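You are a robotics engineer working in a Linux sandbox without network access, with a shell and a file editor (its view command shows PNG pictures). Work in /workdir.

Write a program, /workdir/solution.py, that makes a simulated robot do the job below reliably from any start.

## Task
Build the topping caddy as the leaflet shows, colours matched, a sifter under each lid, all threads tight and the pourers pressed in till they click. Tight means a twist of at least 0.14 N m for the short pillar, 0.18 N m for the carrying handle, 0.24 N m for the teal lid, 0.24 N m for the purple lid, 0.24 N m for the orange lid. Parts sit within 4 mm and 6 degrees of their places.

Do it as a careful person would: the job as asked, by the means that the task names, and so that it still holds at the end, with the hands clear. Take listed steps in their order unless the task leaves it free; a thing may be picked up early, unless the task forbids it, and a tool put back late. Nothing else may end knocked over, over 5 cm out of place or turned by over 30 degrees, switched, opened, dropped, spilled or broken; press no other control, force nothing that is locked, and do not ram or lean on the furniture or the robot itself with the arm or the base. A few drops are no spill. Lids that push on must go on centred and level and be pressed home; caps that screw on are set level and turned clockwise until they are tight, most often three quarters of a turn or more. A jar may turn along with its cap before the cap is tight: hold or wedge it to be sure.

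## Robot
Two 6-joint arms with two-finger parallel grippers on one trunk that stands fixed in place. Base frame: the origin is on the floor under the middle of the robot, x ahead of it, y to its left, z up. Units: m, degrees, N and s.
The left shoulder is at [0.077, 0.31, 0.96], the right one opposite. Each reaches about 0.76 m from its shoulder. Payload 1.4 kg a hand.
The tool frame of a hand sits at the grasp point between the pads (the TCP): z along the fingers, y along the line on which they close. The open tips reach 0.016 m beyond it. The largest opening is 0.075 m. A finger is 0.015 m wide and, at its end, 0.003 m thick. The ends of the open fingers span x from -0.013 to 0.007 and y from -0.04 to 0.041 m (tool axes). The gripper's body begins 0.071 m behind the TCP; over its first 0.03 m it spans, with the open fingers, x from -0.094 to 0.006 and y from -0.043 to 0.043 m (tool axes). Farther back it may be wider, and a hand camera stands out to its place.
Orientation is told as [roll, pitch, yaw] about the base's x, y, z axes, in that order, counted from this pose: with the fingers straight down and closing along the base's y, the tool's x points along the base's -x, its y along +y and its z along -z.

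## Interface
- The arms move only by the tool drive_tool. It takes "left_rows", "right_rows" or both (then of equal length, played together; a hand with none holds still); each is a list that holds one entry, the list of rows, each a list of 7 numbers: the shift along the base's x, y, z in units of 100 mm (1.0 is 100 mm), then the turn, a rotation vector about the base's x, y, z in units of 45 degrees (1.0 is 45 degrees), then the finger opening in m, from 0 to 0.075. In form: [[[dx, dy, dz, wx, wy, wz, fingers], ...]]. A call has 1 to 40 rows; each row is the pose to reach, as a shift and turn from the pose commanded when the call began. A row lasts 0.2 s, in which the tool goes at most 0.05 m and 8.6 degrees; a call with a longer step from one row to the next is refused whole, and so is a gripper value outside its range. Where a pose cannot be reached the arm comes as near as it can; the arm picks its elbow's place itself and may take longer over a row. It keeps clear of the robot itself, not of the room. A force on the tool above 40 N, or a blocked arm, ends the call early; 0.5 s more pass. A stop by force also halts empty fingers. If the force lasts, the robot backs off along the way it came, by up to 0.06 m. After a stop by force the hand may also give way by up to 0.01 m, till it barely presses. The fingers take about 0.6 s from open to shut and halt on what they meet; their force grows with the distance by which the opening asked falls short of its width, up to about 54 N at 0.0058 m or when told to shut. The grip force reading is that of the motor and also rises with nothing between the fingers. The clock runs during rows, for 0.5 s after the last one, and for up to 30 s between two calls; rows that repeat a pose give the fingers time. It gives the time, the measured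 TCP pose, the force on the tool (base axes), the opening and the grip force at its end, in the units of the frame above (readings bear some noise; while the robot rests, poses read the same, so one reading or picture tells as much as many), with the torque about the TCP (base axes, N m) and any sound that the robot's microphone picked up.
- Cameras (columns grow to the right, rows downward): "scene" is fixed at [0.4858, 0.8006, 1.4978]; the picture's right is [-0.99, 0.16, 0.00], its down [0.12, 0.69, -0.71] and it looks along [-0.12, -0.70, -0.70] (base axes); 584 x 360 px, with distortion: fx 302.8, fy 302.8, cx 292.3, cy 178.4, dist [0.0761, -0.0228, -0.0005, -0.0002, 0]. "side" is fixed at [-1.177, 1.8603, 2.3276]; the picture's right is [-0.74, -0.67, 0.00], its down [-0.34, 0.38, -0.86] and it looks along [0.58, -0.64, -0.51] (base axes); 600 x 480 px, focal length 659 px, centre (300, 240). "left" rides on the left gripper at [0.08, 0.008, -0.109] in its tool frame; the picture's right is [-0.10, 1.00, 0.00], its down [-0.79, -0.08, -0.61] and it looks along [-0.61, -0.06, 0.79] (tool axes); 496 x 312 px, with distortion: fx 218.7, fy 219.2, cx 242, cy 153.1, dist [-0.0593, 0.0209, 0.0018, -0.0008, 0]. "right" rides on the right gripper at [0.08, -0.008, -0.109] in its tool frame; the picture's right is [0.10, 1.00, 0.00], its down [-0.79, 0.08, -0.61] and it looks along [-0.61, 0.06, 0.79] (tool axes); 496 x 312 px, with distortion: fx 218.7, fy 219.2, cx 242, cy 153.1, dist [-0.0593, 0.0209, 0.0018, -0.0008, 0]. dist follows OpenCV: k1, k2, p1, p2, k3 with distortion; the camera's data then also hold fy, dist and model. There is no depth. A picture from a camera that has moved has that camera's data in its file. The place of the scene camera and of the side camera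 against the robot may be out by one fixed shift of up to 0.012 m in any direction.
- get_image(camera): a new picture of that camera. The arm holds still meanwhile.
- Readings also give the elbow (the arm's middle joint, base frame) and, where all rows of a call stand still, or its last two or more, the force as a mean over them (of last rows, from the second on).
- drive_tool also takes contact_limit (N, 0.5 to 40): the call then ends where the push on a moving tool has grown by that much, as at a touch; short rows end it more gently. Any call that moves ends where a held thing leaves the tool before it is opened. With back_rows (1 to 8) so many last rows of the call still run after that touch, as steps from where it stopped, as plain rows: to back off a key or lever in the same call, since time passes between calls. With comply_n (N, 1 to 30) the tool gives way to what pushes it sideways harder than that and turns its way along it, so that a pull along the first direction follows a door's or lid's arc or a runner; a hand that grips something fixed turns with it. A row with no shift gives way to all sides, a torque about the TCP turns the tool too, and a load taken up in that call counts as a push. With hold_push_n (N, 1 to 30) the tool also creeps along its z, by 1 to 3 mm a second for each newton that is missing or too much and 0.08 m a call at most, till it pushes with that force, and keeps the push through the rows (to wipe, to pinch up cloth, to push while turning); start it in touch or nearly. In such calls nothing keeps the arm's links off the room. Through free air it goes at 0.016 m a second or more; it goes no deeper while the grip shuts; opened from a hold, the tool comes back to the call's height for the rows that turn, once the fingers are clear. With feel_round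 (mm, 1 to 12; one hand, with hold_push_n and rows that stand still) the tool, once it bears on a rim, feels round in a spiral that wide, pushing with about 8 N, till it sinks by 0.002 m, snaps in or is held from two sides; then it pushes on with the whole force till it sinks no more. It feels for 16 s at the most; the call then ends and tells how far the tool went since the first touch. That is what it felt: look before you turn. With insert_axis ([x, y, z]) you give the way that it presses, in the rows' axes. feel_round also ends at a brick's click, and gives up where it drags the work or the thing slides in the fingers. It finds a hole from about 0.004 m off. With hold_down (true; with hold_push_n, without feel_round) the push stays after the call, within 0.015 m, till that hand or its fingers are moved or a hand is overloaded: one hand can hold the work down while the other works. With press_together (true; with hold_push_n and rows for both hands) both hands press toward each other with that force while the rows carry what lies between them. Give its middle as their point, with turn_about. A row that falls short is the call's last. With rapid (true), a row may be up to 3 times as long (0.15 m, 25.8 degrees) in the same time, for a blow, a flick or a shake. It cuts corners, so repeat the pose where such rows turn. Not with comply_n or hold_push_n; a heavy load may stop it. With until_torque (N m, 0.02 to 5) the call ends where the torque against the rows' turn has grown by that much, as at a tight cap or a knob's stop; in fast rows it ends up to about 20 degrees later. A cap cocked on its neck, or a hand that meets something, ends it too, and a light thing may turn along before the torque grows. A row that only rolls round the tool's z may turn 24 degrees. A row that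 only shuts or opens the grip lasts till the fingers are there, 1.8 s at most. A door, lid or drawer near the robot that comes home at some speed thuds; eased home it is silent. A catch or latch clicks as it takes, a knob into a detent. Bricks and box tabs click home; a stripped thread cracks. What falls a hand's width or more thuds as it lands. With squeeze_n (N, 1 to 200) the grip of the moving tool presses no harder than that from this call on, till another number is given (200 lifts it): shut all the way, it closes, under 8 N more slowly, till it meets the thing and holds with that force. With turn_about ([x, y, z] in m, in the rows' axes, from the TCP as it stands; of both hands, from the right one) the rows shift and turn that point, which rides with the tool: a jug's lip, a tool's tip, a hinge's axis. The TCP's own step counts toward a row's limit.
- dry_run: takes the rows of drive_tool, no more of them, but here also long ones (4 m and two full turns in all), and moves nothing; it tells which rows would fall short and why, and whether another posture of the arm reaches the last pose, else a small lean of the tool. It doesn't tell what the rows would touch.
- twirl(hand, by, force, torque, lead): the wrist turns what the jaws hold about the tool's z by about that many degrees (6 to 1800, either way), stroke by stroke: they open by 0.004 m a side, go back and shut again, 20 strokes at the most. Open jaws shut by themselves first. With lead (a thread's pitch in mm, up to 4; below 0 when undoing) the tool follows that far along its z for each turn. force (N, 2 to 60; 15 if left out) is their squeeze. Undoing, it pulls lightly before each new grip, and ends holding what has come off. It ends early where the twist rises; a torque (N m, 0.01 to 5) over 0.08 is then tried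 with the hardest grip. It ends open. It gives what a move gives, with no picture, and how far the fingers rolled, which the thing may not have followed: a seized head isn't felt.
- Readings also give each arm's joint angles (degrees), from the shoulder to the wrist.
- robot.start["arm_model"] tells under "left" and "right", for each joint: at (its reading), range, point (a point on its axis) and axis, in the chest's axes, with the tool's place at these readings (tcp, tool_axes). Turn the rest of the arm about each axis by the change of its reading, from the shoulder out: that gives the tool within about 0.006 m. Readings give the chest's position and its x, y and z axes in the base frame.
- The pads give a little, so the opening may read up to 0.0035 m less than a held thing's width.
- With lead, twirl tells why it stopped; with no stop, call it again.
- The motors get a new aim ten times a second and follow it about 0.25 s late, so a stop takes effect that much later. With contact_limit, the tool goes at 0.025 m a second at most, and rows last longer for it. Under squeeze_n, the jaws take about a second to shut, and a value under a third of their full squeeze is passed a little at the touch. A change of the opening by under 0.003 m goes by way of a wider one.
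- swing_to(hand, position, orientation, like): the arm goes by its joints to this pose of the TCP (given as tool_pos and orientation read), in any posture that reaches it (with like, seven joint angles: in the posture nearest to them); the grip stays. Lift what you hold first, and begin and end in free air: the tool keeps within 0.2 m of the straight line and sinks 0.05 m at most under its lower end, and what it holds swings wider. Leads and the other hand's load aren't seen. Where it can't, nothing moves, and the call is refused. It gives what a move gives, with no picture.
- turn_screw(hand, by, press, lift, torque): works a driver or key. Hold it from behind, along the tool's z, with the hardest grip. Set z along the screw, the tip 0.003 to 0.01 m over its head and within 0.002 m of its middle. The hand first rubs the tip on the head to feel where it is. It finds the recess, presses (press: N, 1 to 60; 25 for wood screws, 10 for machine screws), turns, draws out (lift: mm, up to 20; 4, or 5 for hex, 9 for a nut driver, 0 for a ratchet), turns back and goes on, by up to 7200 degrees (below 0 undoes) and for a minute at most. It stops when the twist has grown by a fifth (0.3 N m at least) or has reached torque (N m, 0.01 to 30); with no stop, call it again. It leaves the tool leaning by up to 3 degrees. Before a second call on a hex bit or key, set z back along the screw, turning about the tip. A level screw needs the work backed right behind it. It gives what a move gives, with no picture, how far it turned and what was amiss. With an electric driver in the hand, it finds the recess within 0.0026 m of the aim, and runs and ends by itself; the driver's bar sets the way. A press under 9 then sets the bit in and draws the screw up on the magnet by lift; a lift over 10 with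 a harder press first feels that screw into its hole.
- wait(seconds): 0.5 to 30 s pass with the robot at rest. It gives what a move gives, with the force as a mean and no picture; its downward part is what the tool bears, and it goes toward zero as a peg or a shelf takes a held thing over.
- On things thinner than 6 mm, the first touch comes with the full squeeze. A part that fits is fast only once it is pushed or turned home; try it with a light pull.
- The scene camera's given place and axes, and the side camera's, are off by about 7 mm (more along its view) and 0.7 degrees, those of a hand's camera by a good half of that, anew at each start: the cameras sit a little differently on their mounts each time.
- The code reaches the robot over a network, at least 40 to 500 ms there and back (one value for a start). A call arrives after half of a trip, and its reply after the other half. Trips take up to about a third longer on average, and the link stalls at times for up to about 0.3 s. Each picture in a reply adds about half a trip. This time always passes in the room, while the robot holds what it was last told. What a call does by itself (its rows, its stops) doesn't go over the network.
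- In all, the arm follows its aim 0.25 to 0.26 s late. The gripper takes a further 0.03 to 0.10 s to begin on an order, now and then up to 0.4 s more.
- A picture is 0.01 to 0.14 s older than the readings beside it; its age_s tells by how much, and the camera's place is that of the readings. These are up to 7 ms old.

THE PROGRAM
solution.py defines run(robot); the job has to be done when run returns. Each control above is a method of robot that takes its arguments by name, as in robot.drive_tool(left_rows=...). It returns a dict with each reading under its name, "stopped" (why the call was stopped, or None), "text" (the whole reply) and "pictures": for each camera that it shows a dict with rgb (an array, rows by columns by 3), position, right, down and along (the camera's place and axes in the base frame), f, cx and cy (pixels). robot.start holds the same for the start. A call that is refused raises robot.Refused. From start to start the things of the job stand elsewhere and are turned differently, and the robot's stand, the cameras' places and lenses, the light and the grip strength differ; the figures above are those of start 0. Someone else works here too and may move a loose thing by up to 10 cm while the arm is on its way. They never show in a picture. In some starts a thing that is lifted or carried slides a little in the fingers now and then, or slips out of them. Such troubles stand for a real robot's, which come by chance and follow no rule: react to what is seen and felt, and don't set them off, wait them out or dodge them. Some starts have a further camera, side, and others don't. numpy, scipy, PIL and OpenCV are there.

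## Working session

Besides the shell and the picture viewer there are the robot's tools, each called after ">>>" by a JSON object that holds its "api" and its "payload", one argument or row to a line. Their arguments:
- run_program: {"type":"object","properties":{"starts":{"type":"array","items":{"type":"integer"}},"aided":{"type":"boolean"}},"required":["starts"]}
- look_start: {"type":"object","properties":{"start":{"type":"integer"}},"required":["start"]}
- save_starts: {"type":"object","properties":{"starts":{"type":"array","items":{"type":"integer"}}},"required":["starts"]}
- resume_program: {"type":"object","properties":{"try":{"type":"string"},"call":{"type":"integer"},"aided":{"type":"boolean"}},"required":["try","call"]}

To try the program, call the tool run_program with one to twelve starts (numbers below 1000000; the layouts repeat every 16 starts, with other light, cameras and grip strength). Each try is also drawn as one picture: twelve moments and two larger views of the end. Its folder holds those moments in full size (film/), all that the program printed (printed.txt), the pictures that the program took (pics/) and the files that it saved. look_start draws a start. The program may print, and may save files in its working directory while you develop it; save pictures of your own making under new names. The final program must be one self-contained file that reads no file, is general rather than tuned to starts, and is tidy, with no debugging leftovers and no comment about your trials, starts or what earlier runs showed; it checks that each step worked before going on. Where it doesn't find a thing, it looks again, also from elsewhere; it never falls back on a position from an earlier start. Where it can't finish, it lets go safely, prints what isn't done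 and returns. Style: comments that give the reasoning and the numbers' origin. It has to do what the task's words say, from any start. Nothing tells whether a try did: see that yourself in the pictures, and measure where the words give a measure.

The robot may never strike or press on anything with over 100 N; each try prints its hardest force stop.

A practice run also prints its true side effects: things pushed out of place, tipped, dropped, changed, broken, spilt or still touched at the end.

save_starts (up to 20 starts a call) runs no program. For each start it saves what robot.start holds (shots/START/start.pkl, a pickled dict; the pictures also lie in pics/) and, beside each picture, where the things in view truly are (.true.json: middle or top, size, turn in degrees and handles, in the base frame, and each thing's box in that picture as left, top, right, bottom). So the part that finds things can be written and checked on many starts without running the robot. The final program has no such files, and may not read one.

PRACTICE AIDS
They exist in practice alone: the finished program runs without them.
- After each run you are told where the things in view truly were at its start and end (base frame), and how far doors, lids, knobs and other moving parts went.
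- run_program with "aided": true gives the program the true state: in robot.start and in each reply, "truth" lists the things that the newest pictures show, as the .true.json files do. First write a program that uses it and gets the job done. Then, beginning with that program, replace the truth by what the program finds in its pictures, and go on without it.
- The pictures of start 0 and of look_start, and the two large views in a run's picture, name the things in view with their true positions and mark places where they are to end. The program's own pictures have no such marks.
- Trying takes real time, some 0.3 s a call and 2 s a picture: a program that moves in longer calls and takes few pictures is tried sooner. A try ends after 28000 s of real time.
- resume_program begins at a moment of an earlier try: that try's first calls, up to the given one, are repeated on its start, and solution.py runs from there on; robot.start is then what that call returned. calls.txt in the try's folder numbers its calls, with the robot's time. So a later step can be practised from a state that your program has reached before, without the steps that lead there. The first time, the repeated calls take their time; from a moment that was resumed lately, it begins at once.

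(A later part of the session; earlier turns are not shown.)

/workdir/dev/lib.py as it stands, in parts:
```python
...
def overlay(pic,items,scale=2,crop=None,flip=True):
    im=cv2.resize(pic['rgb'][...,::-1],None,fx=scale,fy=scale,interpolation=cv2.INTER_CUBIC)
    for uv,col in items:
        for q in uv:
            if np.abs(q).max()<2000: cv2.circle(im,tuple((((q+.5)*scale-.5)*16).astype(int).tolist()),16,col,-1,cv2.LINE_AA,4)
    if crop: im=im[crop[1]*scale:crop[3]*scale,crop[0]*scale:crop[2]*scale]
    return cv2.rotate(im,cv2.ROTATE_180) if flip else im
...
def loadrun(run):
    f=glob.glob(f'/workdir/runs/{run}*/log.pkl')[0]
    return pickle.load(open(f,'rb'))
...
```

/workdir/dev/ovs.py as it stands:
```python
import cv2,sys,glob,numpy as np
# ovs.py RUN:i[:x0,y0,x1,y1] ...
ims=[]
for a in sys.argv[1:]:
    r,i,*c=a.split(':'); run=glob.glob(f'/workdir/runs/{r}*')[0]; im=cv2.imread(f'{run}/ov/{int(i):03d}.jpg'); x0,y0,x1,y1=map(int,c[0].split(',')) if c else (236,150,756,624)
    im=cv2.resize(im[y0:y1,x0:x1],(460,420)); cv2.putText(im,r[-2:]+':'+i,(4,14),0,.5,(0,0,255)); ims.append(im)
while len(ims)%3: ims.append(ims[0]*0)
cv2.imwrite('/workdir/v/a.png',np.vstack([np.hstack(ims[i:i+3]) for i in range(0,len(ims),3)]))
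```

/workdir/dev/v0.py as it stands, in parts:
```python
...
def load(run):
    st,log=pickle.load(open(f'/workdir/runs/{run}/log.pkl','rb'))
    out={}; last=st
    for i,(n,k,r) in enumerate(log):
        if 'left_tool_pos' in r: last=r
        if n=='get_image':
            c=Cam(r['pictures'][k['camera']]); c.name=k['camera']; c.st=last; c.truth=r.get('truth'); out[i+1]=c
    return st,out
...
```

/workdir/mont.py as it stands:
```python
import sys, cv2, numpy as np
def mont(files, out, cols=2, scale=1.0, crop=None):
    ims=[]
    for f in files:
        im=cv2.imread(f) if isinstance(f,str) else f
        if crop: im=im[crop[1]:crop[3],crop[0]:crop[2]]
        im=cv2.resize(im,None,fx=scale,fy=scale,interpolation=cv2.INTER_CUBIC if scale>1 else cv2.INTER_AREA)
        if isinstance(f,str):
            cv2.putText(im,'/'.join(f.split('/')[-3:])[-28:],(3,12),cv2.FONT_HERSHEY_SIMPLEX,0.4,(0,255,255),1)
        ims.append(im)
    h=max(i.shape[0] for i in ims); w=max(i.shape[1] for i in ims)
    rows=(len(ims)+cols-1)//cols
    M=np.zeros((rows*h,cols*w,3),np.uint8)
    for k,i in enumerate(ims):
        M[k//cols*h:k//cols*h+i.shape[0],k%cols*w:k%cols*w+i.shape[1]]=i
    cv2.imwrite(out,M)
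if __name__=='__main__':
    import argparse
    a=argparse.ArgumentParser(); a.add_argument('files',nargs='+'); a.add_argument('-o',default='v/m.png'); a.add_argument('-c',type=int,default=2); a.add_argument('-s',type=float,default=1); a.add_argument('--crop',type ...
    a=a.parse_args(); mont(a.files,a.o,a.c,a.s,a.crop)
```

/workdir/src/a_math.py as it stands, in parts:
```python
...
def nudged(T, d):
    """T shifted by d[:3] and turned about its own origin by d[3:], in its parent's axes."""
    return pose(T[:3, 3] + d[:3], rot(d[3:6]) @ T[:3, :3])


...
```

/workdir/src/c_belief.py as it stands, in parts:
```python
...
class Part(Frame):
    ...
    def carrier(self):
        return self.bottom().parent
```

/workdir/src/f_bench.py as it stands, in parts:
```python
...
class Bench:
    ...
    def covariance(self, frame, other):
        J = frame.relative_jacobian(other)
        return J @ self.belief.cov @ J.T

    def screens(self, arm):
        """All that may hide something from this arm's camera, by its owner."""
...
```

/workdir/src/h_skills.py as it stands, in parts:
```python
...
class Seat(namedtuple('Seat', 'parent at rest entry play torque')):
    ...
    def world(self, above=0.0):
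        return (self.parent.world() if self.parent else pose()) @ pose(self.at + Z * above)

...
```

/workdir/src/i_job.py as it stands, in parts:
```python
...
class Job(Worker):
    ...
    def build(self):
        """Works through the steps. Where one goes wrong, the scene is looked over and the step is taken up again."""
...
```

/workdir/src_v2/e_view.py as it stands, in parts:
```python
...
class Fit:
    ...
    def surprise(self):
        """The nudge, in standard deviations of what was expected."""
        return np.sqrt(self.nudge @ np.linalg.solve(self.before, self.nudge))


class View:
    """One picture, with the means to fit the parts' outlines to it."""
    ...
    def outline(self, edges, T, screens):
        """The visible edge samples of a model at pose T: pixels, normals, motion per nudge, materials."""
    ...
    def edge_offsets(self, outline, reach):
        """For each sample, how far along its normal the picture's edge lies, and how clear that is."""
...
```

View /workdir/v/a.png

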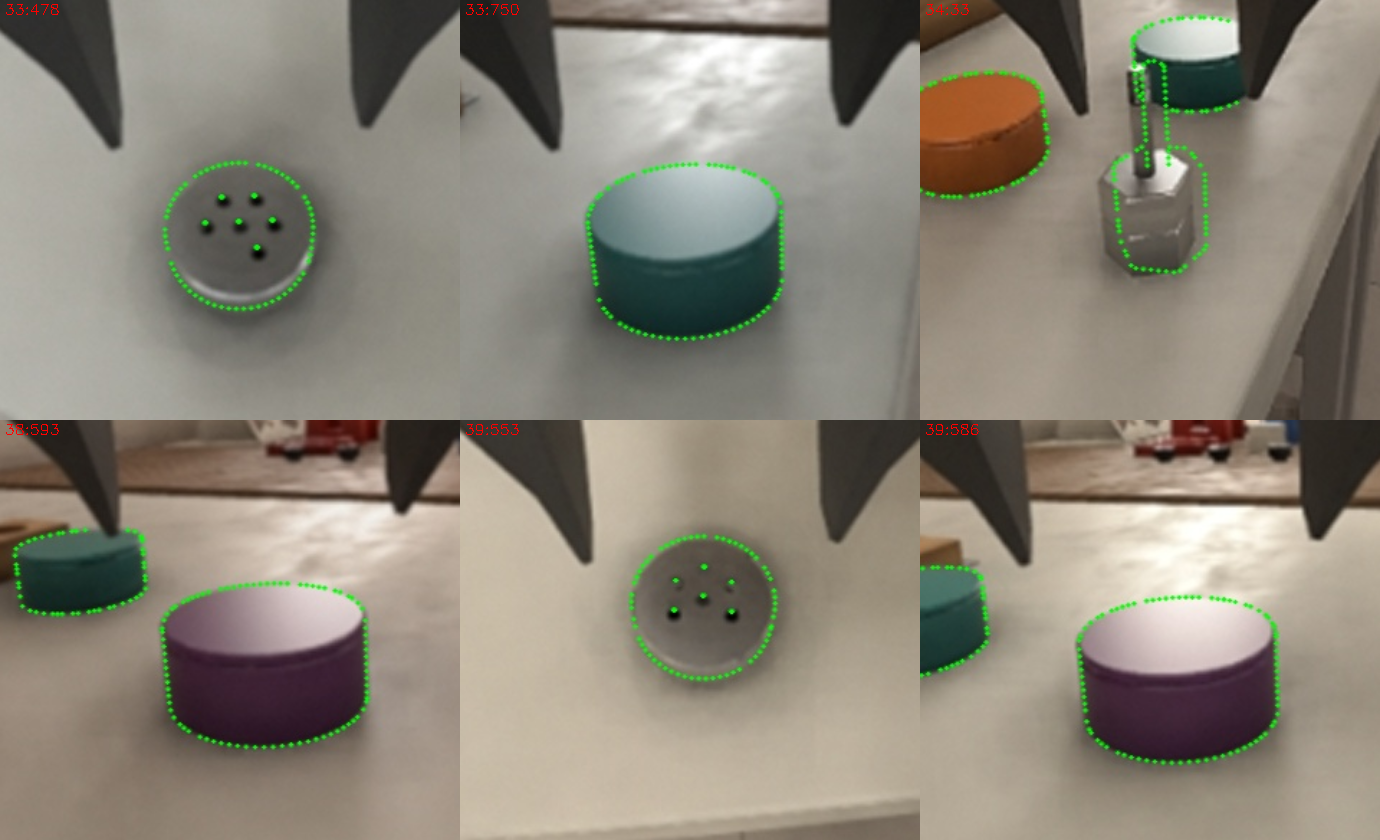

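```bash
cd /workdir/runs; grep -A14 -B6 "slipped" 034_start38/log.txt | cut -c1-150 | head -34; echo; grep -A8 -B6 "slipped" 034_start39/log.txt | cut -c1-150 | head -24; cd ../dev; python3 - <<'E'
from lib import *
for run,calls in (('034_start38',range(484,490)),('034_start39',range(655,661))):
    st,log=loadrun(run)
    for i in calls:
        n,k,r=log[i-1]
        print(i,n,[(a,len(v[0]) if 'rows' in a else v) for a,v in k.items()],r.get('time_s'),r.get('left_tool_pos'),r.get('right_tool_pos'),r.get('left_grip_width'),r.get('right_grip_width'),[l[:200] for l in r['text'].split('\n') if l.split(':')[0].split('_')[0] not in('left','right','time','chest position','chest axes')])
E
```

```text
[478] DONE purple shaker [-0.   2.2  0.3] [372   9 796] -68.0 0 [421  -5 757] -106.0 0 [421  -5 757] -106.0 0 wall 1110 cpu 41
## checkpoint done10 call 478 t=1146.7
[478] plan orange shaker 0.83 right h 68 lean 60 head 41 -> 47
[481]    see r orange shaker 69/83 s 1.0 [-0.8 -0.6  0.3  0.1  0.4 -0.4]
[487]    STOPPED stopped in row 14 (right hand): the held thing left the tool; the commanded pose is now the measured one
[487]     ['heard: thud']
the orange shaker slipped out of the fingers; trying again
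[487] TROUBLE the orange shaker slipped out of the fingers
## checkpoint trouble487 call 487 t=1175.3
[490]    see r base 64/91 s 0.6 [-0.1 -0.8 -0.8 -0.   0.   0.3]
[492]    see l base 55/69 s 1.4 [ 0.9 -0.6 -0.5 -0.   0.  -0.3]
[492]    see l orange shaker 68/82 s 0.6 [-0.3 -0.  -0.4  0.  -0.   0. ]
[494] plan orange shaker 0.82 left h 68 lean 60 head -73 -> -22
[496]    see l base 75/95 s 1.4 [ 1.1 -0.8 -0.6 -0.  -0.   0. ]
[496]    see l orange shaker 64/83 s 2.3 [ 0.   1.  -0.2  0.1 -0.9 -1. ]
[503]    see l orange shaker 80/106 s 1.2 [-0.3  0.2 -0.1  0.6  1.  -4.3]
    doubt 0.93 at 156
[506]    lowered to 35.2 [ 0.4 -0.9 32.5] err [-1 1 0]t3 F [-0.1, 1.0, 0.1]
[507]    lowered to 23.5 [ 1.   0.3 21.8] err [0 1 0]t3 F [-1.3, -0.6, -0.2]
[508]    lowered to 11.7 [ 0.2 -0.  10.1] err [0 1 0]t3 F [-0.1, -0.8, 0.6]
[509]    lowered to 0.0 [-1.1  1.2  8.7] err [ 1 2 -1]t4 F [-5.5, 5.8, 7.1]
[510]    lowered to 0.0 [-1.4 -2.6  2.2] err [ 0 1 -1]t2 F [-0.9, 0.3, -1.1]

[650]    see r purple lid 31/49 s 2.1 [ 9.6 -3.1 -3.3  0.3  0.4 -0.4]
[650] DONE purple lid [0. 0. 0.] ? [370  26 796] 55.0 0 [419  11 757] -106.0 0 wall 1492 cpu 68
## checkpoint done16 call 650 t=1491.6
[650] plan purple shaker 0.98 left h 94 lean 45 head -19 -> -19
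[653]    see l purple shaker 9/12 s 2.0 [-3.7  3.1  4.6 -0.3 -0.   0. ]
[658]    STOPPED stopped in row 8 (left hand): the held thing left the tool; the commanded pose is now the measured one
the purple shaker slipped out of the fingers; trying again
[658] TROUBLE the purple shaker slipped out of the fingers
## checkpoint trouble658 call 658 t=1512.5
[661]    see r base 13/82 s 4.5 [ 4.4  9.4  1.6  0.2 -0.1 -8.5]
[663]    see r base 9/35 s 1.3 [ 0.9  1.4 -1.1  0.1 -0.   0.1]
[666]    see l base 29/45 s 0.4 [-0.2 -0.2 -0.5  0.   0.   0.1]
[668]    see l base 30/38 s 1.0 [ 0.1  0.6 -0.5 -0.   0.1  0. ]
[675]    see r base 10/19 s 0.3 [ 0.2  0.3 -0.3  0.  -0.   0. ]
[677]    see r base 9/15 s 0.6 [ 0.4  0.8 -0.8  0.  -0.   0. ]
[679]    see r base 24/27 s 0.8 [-0.2  1.2 -1.   0.   0.   0. ]
484 drive_tool [('right_rows', 2)] 1166.3 [0.2848, 0.3966, 0.9736] [0.4529, 0.2739, 0.8131] 0.0599 0.0604 ["right joints allow a turn about the tool's z of: [110.0, -130.0]"]
485 drive_tool [('right_rows', 1)] 1168.0 [0.2848, 0.3966, 0.9736] [0.453, 0.2736, 0.8129] 0.0599 0.0448 ["right joints allow a turn about the tool's z of: [110.0, -130.0]"]
486 drive_tool [('right_rows', 5)] 1169.8 [0.2848, 0.3966, 0.9736] [0.4543, 0.2729, 0.8399] 0.0599 0.0448 ["right joints allow a turn about the tool's z of: [110.0, -130.0]"]
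487 drive_tool [('right_rows', 23)] 1175.3 [0.2846, 0.3966, 0.9736] [0.3832, 0.0594, 0.9644] 0.0599 0.0 ["right joints allow a turn about the tool's z of: [110.0, -120.0]", 'heard: thud', 'stopped in row 14 (right hand): the held thing left the tool; the commanded pose is now the measured one']
488 drive_tool [('right_rows', 22)] 1180.6 [0.2847, 0.3964, 0.9736] [0.2975, -0.399, 0.97] 0.0599 0.0 ["right joints allow a turn about the tool's z of: [130.0, -120.0]"]
489 drive_tool [('right_rows', 15)] 1184.5 [0.2847, 0.3964, 0.9737] [0.3642, -0.0429, 0.9496] 0.0599 0.0 ["right joints allow a turn about the tool's z of: [120.0, -120.0]"]
655 drive_tool [('left_rows', 5)] 1507.1 [0.3663, 0.0283, 0.8517] [0.2906, -0.4001, 0.971] 0.066 0.0661 ["left joints allow a turn about the tool's z of: [140.0, -100.0]"]
656 drive_tool [('left_rows', 2)] 1508.3 [0.3677, 0.0274, 0.8507] [0.2906, -0.4001, 0.9709] 0.066 0.0661 ["left joints allow a turn about the tool's z of: [140.0, -100.0]"]
657 drive_tool [('left_rows', 1)] 1510.1 [0.3672, 0.0275, 0.8502] [0.2905, -0.4001, 0.9709] 0.051 0.0661 ["left joints allow a turn about the tool's z of: [140.0, -100.0]"]
658 drive_tool [('left_rows', 9)] 1512.5 [0.369, 0.025, 0.9018] [0.2905, -0.4001, 0.9709] 0.0 0.0661 ["left joints allow a turn about the tool's z of: [140.0, -100.0]", 'stopped in row 8 (left hand): the held thing left the tool; the commanded pose is now the measured one']
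659 drive_tool [('left_rows', 16)] 1516.5 [0.2895, 0.3988, 0.9669] [0.2906, -0.4, 0.9709] 0.0 0.0661 ["left joints allow a turn about the tool's z of: [120.0, -130.0]"]
660 drive_tool [('right_rows', 16)] 1520.6 [0.2895, 0.3989, 0.9669] [0.3648, -0.0228, 0.9501] 0.0 0.0661 ["right joints allow a turn about the tool's z of: [120.0, -120.0]"]
```

```bash
cd /workdir/dev; python3 - <<'E'
from lib import *
for run,name,calls in (('034_start38','orange shaker',range(480,497)),('034_start39','purple shaker',range(652,668))):
    st,log=loadrun(run)
    for i in calls:
        n,k,r=log[i-1]
        print(i,n,[(t['centre'],t['yaw'],t['tilt']) for t in r.get('truth') or [] if t['name']==name])
E
F=0,0,992,624; python3 ovs.py 034_start38:481:$F 034_start38:490:$F 034_start38:492:$F 034_start39:653:$F 034_start39:661:$F 034_start39:666:$F
```

```text
480 drive_tool [([0.452, 0.271, 0.784], -61.0, 0)]
481 get_image [([0.452, 0.271, 0.784], -61.0, 0)]
482 drive_tool [([0.452, 0.271, 0.784], -61.0, 0)]
483 drive_tool [([0.452, 0.271, 0.784], -61.0, 0)]
484 drive_tool [([0.452, 0.271, 0.784], -61.0, 0)]
485 drive_tool [([0.453, 0.271, 0.784], -61.0, 0)]
486 drive_tool [([0.452, 0.27, 0.811], -61.0, 1)]
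487 drive_tool [([0.419, 0.17, 0.784], -59.0, 0)]
488 drive_tool [([0.419, 0.17, 0.784], -59.0, 0)]
489 drive_tool [([0.419, 0.17, 0.784], -59.0, 0)]
490 get_image [([0.419, 0.17, 0.784], -59.0, 0)]
491 drive_tool [([0.419, 0.17, 0.784], -59.0, 0)]
492 get_image [([0.419, 0.17, 0.784], -59.0, 0)]
493 drive_tool [([0.419, 0.17, 0.784], -59.0, 0)]
494 drive_tool [([0.419, 0.17, 0.784], -59.0, 0)]
495 drive_tool [([0.419, 0.17, 0.784], -59.0, 0)]
496 get_image [([0.419, 0.17, 0.784], -59.0, 0)]
652 drive_tool [([0.37, 0.026, 0.796], 55.0, 0)]
653 get_image [([0.37, 0.026, 0.796], 55.0, 0)]
654 drive_tool [([0.37, 0.026, 0.796], 55.0, 0)]
655 drive_tool [([0.37, 0.026, 0.796], 55.0, 0)]
656 drive_tool [([0.37, 0.026, 0.796], 55.0, 0)]
657 drive_tool [([0.37, 0.026, 0.796], 55.0, 0)]
658 drive_tool [([0.368, 0.026, 0.796], 55.0, 0)]
659 drive_tool [([0.368, 0.026, 0.796], 55.0, 0)]
660 drive_tool [([0.368, 0.026, 0.796], 55.0, 0)]
661 get_image [([0.368, 0.026, 0.796], 55.0, 0)]
662 drive_tool [([0.368, 0.026, 0.796], 55.0, 0)]
663 get_image [([0.368, 0.026, 0.796], 55.0, 0)]
664 drive_tool [([0.368, 0.026, 0.796], 55.0, 0)]
665 drive_tool [([0.368, 0.026, 0.796], 55.0, 0)]
666 get_image [([0.368, 0.026, 0.796], 55.0, 0)]
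667 drive_tool [([0.368, 0.026, 0.796], 55.0, 0)]
```

View /workdir/v/a.png

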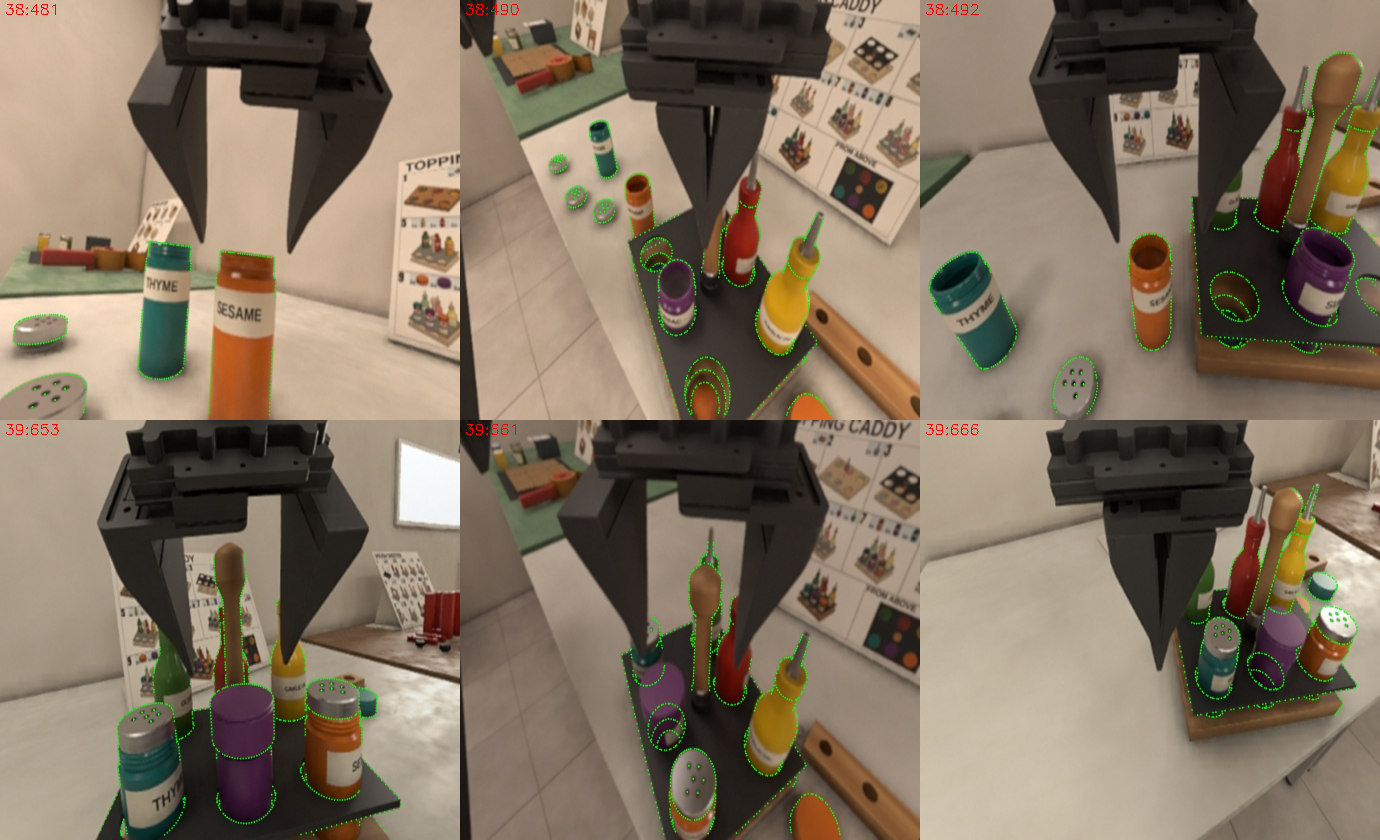

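```bash
cd /workdir; cp -r src src_v3; cd dev; cat > ds.py <<'E'
# replays a run with the code that made it, and saves every measure's inputs
import sys,lib,pickle,io,contextlib
from lib import *
class Replay:
    class Refused(Exception): pass
    def __init__(s,st,log): s.start=st; s.all=log; s.log=[]; s.latest=st.get('truth') or []
    def __getattr__(s,name):
        def g(**k):
            if len(s.log)>=len(s.all): raise EOFError
            n,kk,r=s.all[len(s.log)]; assert n==name,(len(s.log),n,name)
            s.log.append((n,kk,r)); s.latest=r.get('truth') or s.latest; return r
        return g
for run_ in sys.argv[1:]:
    st,log=loadrun(run_); r=Replay(st,log); b=Job(r); out=[]
    old=b.lay_on
    def lay_on(view,part):
        scr=[s for o,g in view.screens.items() if o is not part for s in g]; arm=view.camera.parent
        f=old(view,part)
        if f.shown>=12: out.append(dict(call=len(r.log),side=arm.side,name=part.name,kind=part.shape.kind,T=part.world(),cov=b.covariance(part,view.camera),screens=scr,cam=view.camera.world(),white=np.median(arm.whites,0),held=part.carrier() and part.carrier().side,seated=part.seat is not None,sight=part.sightings,fit=(f.matched,f.shown,f.surprise(),f.nudge)))
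        return f
    b.lay_on=lay_on
    try:
        with contextlib.redirect_stdout(io.StringIO()): b.build()
    except (Trouble,EOFError,AssertionError) as x: print(run_,repr(x)[:80])
    print(run_,len(r.log),len(log),len(out)); pickle.dump(out,open(f'/workdir/v/ds_{run_}.pkl','wb'))
E
(python3 ds.py 034_start33 034_start34 034_start35 034_start37 & python3 ds.py 034_start36 034_start38 034_start39 034_start40; wait); ls -la ../v/ds*; df -h /workdir | tail -1; du -sh /workdir/runs
```

```text
034_start33 850 851 826
034_start34 Trouble('the base did not follow the hand')
034_start34 198 202 162
034_start35 748 749 693
034_start37 Trouble('the base did not follow the hand')
034_start37 279 283 229
034_start36 883 884 841
034_start38 922 923 1038
034_start39 Trouble('not found: purple shaker')
034_start39 1167 1167 1905
034_start40 NoWay("out of the left arm's reach")
034_start40 78 78 118
-rw-r--r-- 1 agent agent  7752681 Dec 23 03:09 ../v/ds_034_start33.pkl
-rw-r--r-- 1 agent agent  1623051 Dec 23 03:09 ../v/ds_034_start34.pkl
-rw-r--r-- 1 agent agent  6581670 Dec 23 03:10 ../v/ds_034_start35.pkl
-rw-r--r-- 1 agent agent  7783895 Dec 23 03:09 ../v/ds_034_start36.pkl
-rw-r--r-- 1 agent agent  2179668 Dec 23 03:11 ../v/ds_034_start37.pkl
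-rw-r--r-- 1 agent agent  9679628 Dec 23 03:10 ../v/ds_034_start38.pkl
-rw-r--r-- 1 agent agent 16942759 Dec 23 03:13 ../v/ds_034_start39.pkl
-rw-r--r-- 1 agent agent  1224606 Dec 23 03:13 ../v/ds_034_start40.pkl
/dev/vda        252G  3.2G   78G   4% /
1.8G	/workdir/runs
```

```bash
cd /workdir/dev; cat > de.py <<'E'
from lib import *
import lib,sys,pickle
sys.modules['__main__'].__dict__.update({k:v for k,v in lib.__dict__.items() if k[0]!='_'})
SH={'base':lambda c:BASE,'plate':lambda c:PLATE,'pillar':lambda c:PILLAR,'handle':lambda c:HANDLE,'sifter':lambda c:SIFTER,'cruet':cruet_shape,'pourer':pourer_shape,'shaker':shaker_shape,'lid':lid_shape}
_c={}
def shape_of(e):
    if e['name'] not in _c: _c[e['name']]=SH[e['kind']](e['name'].split()[0])
    return _c[e['name']]
class Cam:
    def __init__(s,T): s.T=T
    def world(s): return s.T
def entries(sel,starts=range(33,41)):
    for s in starts:
        D=pickle.load(open(f'/workdir/v/ds_034_start{s}.pkl','rb')); log=None
        for e in D:
            if s==39 and e['call']>657: continue
            e['start']=s
            if sel(e):
                if log is None: log=loadrun(f'034_start{s}')[1]
                e['pic']=log[e['call']-1][2]['pictures'][e['side']]
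                yield e
def view_of(e): return View(e['pic'],Cam(e['cam']),[e['white']]*9)
E
python3 - <<'E'
from de import *
from collections import defaultdict
G=defaultdict(list)
for s in range(33,41):
    for e in pickle.load(open(f'/workdir/v/ds_034_start{s}.pkl','rb')):
        if s==39 and e['call']>657 or e['fit'][1]<15: continue
        k='own' if e['held']==e['side'] else 'watch' if e['held'] else 'seated' if e['seated'] else 'free'
        G[e['kind'],k].append((e['fit'][0]/e['fit'][1],e['fit'][2]))
        if e['held'] and e['kind']!='pillar' and (e['fit'][2]>3.2 or e['fit'][0]/e['fit'][1]<.55): print(s,e['call'],e['side'],e['held'],e['name'],e['fit'][:2],'%.1f'%e['fit'][2],(e['fit'][3]/U).round(1))
for k in sorted(G):
    a=np.array(G[k]); print(k,len(a),np.percentile(a[:,0],[2,10,25,50]).round(2),np.percentile(a[:,1],[50,90,98]).round(1))
E
```

```text
33 331 right right red pourer (20, 38) 2.3 [ 3.  -0.4 -2.1  2.1 -0.8  1.6]
33 369 right right yellow pourer (36, 45) 3.2 [11.5  6.5 -8.5  0.3  1.2  0.4]
33 527 right left sifter 2 (18, 30) 3.9 [ 4.4  5.6 -5.   7.2 -6.1  0.9]
33 573 right right purple lid (49, 61) 4.3 [16.7  2.9 -8.  -0.7  4.4  1.3]
33 573 right right purple lid (51, 62) 3.4 [18.6  3.2 -5.9 -0.5  2.8  1.4]
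33 635 right left purple shaker (56, 124) 6.2 [  7.3 -15.6  -0.7  -1.5  -2.5   1. ]
33 636 right left purple shaker (76, 114) 4.5 [ 13.  -20.    0.5  -6.3  -6.6   4.7]
33 653 left left purple lid (21, 41) 6.4 [ 13.6  -8.2 -12.7   4.1   5.  -11.8]
33 717 left right orange shaker (31, 81) 0.5 [-0.4  0.1  0.3  0.3  0.  -0. ]
33 718 left right orange shaker (44, 51) 6.7 [  3.7 -38.7  27.4 -17.4  -2.3  -5.3]
33 733 left right orange shaker (27, 82) 1.1 [-0.6  0.   0.2 -0.1 -0.1  0.1]
33 734 left right orange shaker (32, 54) 5.7 [  1.  -19.2  21.7  -8.3   0.2  -3.9]
33 841 left left teal lid (30, 64) 0.9 [-1.5  0.9  0.9  0.3  0.4  0.4]
35 321 right right red pourer (21, 42) 2.0 [ 3.4  0.4 -2.1  1.7 -0.2  2. ]
35 418 left left teal shaker (75, 105) 4.3 [ 0.3 -1.3 -0.5  1.6  3.4 -2.5]
35 428 left left teal shaker (79, 105) 3.8 [-4.   3.3  0.3  2.9  3.  -2.8]
35 486 right left sifter 3 (24, 29) 5.4 [  2.1   1.6  -1.7   8.5 -10.1  -0. ]
35 502 right right purple lid (47, 71) 4.7 [16.   5.6 -8.2 -1.9  4.4  1.1]
35 559 right left purple shaker (51, 93) 2.3 [ 0.2 -1.  -2.  -0.7 -0.6  0. ]
35 570 right left purple shaker (45, 92) 1.5 [ 1.  -1.8 -0.7 -1.3 -0.7 -0.2]
35 573 left left purple lid (33, 61) 0.8 [ 0.5 -0.4 -1.1 -0.1 -0.2 -0.1]
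35 583 left left purple lid (9, 38) 1.8 [ 0.8 -1.1 -2.9  0.1 -1.7 -1.7]
35 660 left right orange lid (8, 19) 2.7 [ -1.4 -18.4  12.4   0.4   0.1   0. ]
35 660 left right orange shaker (54, 99) 2.2 [ 0.5  5.2 -3.2 -0.6 -0.1  0.1]
35 663 right right orange shaker (55, 67) 3.6 [-1.9 -2.4  7.2  0.6 -0.5  0.1]
35 725 right left teal shaker (49, 92) 2.6 [-0.5 -0.3 -1.6 -0.6 -0.4  0.1]
35 736 right left teal shaker (47, 93) 1.0 [ 0.6 -1.4 -0.2 -1.  -0.5  0. ]
35 739 left left teal lid (35, 64) 2.0 [ 0.2 -1.  -0.7 -0.5  0.3  0.1]
36 422 right right red pourer (17, 37) 2.4 [ 3.8 -0.5 -1.3  2.   0.2  0.3]
36 460 right right yellow pourer (42, 48) 3.3 [11.9  7.  -8.7  0.   1.5  0.6]
36 604 right right purple lid (48, 65) 4.5 [18.3  5.9 -8.7 -1.3  4.5  0.5]
36 604 right right purple lid (48, 65) 3.5 [18.7  6.  -6.3 -0.9  3.   0.5]
36 660 right left purple shaker (33, 85) 1.3 [ 0.1 -1.5 -1.7 -0.5 -0.1 -0.1]
36 661 right left purple shaker (43, 86) 1.9 [-0.3 -1.3 -2.2 -0.5 -0.3  0.1]
36 675 right left purple shaker (44, 86) 1.4 [ 0.5 -1.  -1.2 -1.5 -0.6  0.1]
36 678 left left purple lid (29, 60) 1.5 [ 0.7 -0.8 -2.3 -1.  -0.5  0.9]
36 688 left left purple lid (9, 37) 2.0 [-0.7 -0.6 -3.  -1.2 -0.4  1.7]
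36 858 right left teal shaker (36, 68) 3.2 [ 0.4 -0.5  4.9 -0.5 -0.5  0.2]
38 351 left right green cruet (57, 81) 3.5 [ 2.8  1.4 -0.5  0.4 -1.8 -0.8]
38 391 right right red pourer (13, 36) 3.1 [-1.3  0.2  0.1 -3.1  0.7  2.7]
38 392 right right red pourer (19, 38) 0.6 [ 2.1 -0.4 -1.9  0.   0.6  0.1]
38 417 right right green pourer (24, 47) 2.2 [ 1.   0.1 -0.7  1.9  1.1  0.3]
38 523 left left teal shaker (79, 107) 3.4 [-1.2 -0.6  0.4  1.   2.4 -0.4]
38 565 right left sifter 2 (13, 21) 3.3 [ 1.5  1.2 -1.9  4.7 -8.1 -0.1]
38 584 right left sifter 3 (24, 29) 5.1 [  3.4   4.   -2.1   8.6 -10.1   0.2]
38 699 right left purple shaker (25, 84) 1.5 [-0.8  1.2 -1.5 -0.4 -0.4  0.1]
38 700 right left purple shaker (27, 59) 2.7 [-1.1  0.7 16.4  0.2 -0.1 -0. ]
38 713 right left purple shaker (41, 87) 0.9 [ 0.8 -0.6  0.8 -0.7 -0.7  0.2]
38 716 left left purple lid (35, 64) 1.8 [ 0.3 -0.9 -0.3 -0.7  0.2  1.5]
38 781 right left orange shaker (47, 87) 0.8 [ 0.7 -0.9 -0.4 -0.6 -0.3 -0. ]
38 807 right left orange shaker (58, 72) 3.9 [ -2.1 -11.4   0.3  -1.3  -0.6  -0.1]
38 883 right left teal lid (11, 30) 0.4 [-0.5  1.4  1.2 -0.1 -0.2  0. ]
38 883 right left teal shaker (18, 84) 0.8 [-1.  -0.2 -0.7 -0.2 -0.   0.1]
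38 884 right left teal shaker (18, 57) 2.7 [ 2.7 -0.7 16.4 -0.4 -0.5 -0. ]
38 896 right left teal shaker (28, 90) 1.5 [ 2.1 -1.1 -0.2 -0.7 -0.8 -0.1]
38 897 right left teal shaker (16, 60) 2.9 [ 1.9 -1.  18.8 -0.7 -0.9 -0. ]
38 910 left left teal lid (33, 73) 2.6 [ 0.9 -1.9 -5.9 -2.3 -1.6 -0.3]
39 408 right right red pourer (21, 41) 2.3 [ 3.9 -0.2 -1.5  1.8 -0.1  2.7]
39 602 right right purple lid (46, 60) 3.6 [13.7  5.6 -5.9 -1.1  3.6  0.4]
('base', 'free') 370 [0.38 0.76 0.88 0.95] [1.1 2.5 5.3]
('cruet', 'free') 276 [0.74 0.83 0.88 0.94] [0.9 1.7 2.5]
('cruet', 'own') 24 [0.82 0.86 0.88 0.89] [1.4 2.5 2.8]
('cruet', 'seated') 534 [0.57 0.7  0.81 0.89] [1.  2.1 2.8]
('cruet', 'watch') 10 [0.71 0.71 0.82 0.85] [1.6 2.8 3.4]
('handle', 'free') 69 [0.47 0.76 0.83 0.92] [0.9 2.2 3.7]
('handle', 'own') 5 [0.79 0.8  0.82 0.87] [2.  2.3 2.4]
('handle', 'seated') 257 [0.7  0.81 0.85 0.9 ] [1.  1.9 2.7]
('handle', 'watch') 5 [0.86 0.89 0.93 0.95] [1.4 3.  3. ]
('lid', 'free') 385 [0.32 0.56 0.66 0.92] [0.7 1.4 2.3]
('lid', 'own') 36 [0.24 0.48 0.56 0.7 ] [1.6 4.  5.2]
('lid', 'seated') 144 [0.55 0.63 0.74 0.89] [1.3 2.7 3.5]
('lid', 'watch') 34 [0.4  0.61 0.68 0.79] [1.2 2.5 2.8]
('pillar', 'free') 71 [0.68 0.74 0.8  0.86] [1.6 2.8 4.6]
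('pillar', 'own') 38 [0.34 0.4  0.47 0.57] [2.5 5.1 6.6]
('pillar', 'seated') 89 [0.29 0.39 0.51 0.59] [1.8 4.2 4.7]
('pillar', 'watch') 7 [0.63 0.64 0.71 0.93] [1.  2.2 2.4]
('plate', 'free') 62 [0.61 0.9  0.97 0.99] [0.8 1.5 2.2]
('plate', 'own') 5 [0.86 0.86 0.86 0.89] [0.9 2.  2.2]
('plate', 'seated') 239 [0.68 0.78 0.84 0.89] [1.2 2.  2.7]
('pourer', 'free') 335 [0.72 0.82 0.87 0.91] [0.7 1.8 2.3]
('pourer', 'own') 17 [0.39 0.48 0.51 0.6 ] [2.1 3.1 3.3]
('pourer', 'seated') 306 [0.72 0.78 0.83 0.9 ] [1.  1.9 3.4]
('shaker', 'free') 263 [0.64 0.75 0.81 0.88] [0.9 1.8 2.5]
('shaker', 'own') 46 [0.58 0.68 0.72 0.78] [2.  2.9 3.9]
('shaker', 'seated') 274 [0.3  0.48 0.62 0.72] [1.3 2.3 3.4]
('shaker', 'watch') 40 [0.26 0.32 0.47 0.57] [1.9 4.  6.3]
('sifter', 'free') 320 [0.   0.65 0.83 0.97] [1.5 3.2 4.2]
('sifter', 'own') 20 [1. 1. 1. 1.] [0.5 0.9 1.1]
('sifter', 'seated') 221 [0.59 0.79 0.95 1.  ] [1.  2.  3.1]
('sifter', 'watch') 16 [0.61 0.64 0.77 0.83] [1.1 4.5 5.3]
```

```bash
cd /workdir/dev; cat >> de.py <<'E'
def draw(e,fit=None,scale=5,size=400):
    v=view_of(e); sh=shape_of(e); T=e['T'] if fit is None or fit.nudge is None else nudged(e['T'],fit.nudge)
    o=v.outline(sh.edges,T,e['screens']); o0=v.outline(sh.edges,e['T'],e['screens'])
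    off,clear=v.edge_offsets(o,2)[:2]; ok=(np.abs(off)<1)&(clear>.12)
    c=o0[0].mean(0); h=int(max(np.ptp(o0[0],axis=0).max()*.75,30)); x0,y0=max(int(c[0])-h,0),max(int(c[1])-h,0)
    im=overlay(e['pic'],[(o0[0],(255,128,0)),(o[0][ok],(0,255,0)),(o[0][~ok],(0,0,255))],scale,(x0,y0,x0+2*h,y0+2*h))
    im=cv2.resize(im,(size,size),interpolation=cv2.INTER_AREA); cv2.putText(im,'%d:%d %s'%(e['start'],e['call'],'%d/%d'%(fit.matched,fit.shown) if fit else ''),(4,14),0,.5,(0,255,255)); return im
def sheet(ims,n=4):
    while len(ims)%n: ims.append(ims[0]*0)
    cv2.imwrite('/workdir/v/a.png',np.vstack([np.hstack(ims[i:i+n]) for i in range(0,len(ims),n)]))
def refit(e):
    sh=shape_of(e); return view_of(e).fit(sh.edges,sh.size,e['T'],e['cov'],e['screens'])
E
python3 - <<'E'
from de import *
W={(33,573,'purple lid'),(33,717,'orange shaker'),(33,635,'purple shaker'),(35,321,'red pourer'),(35,486,'sifter 3'),(38,699,'purple shaker'),(38,883,'teal shaker'),(36,460,'yellow pourer'),(33,478,'sifter 2'),(35,583,'purple lid'),(36,52,'pillar'),(35,418,'teal shaker')}
ims=[];seen=set()
for e in entries(lambda e:(e['start'],e['call'],e['name']) in W):
    k=(e['start'],e['call'],e['name'])
    if k not in seen: seen.add(k); ims.append(draw(e,refit(e),3,380))
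sheet(ims)
E
```

```text
(no output)
```

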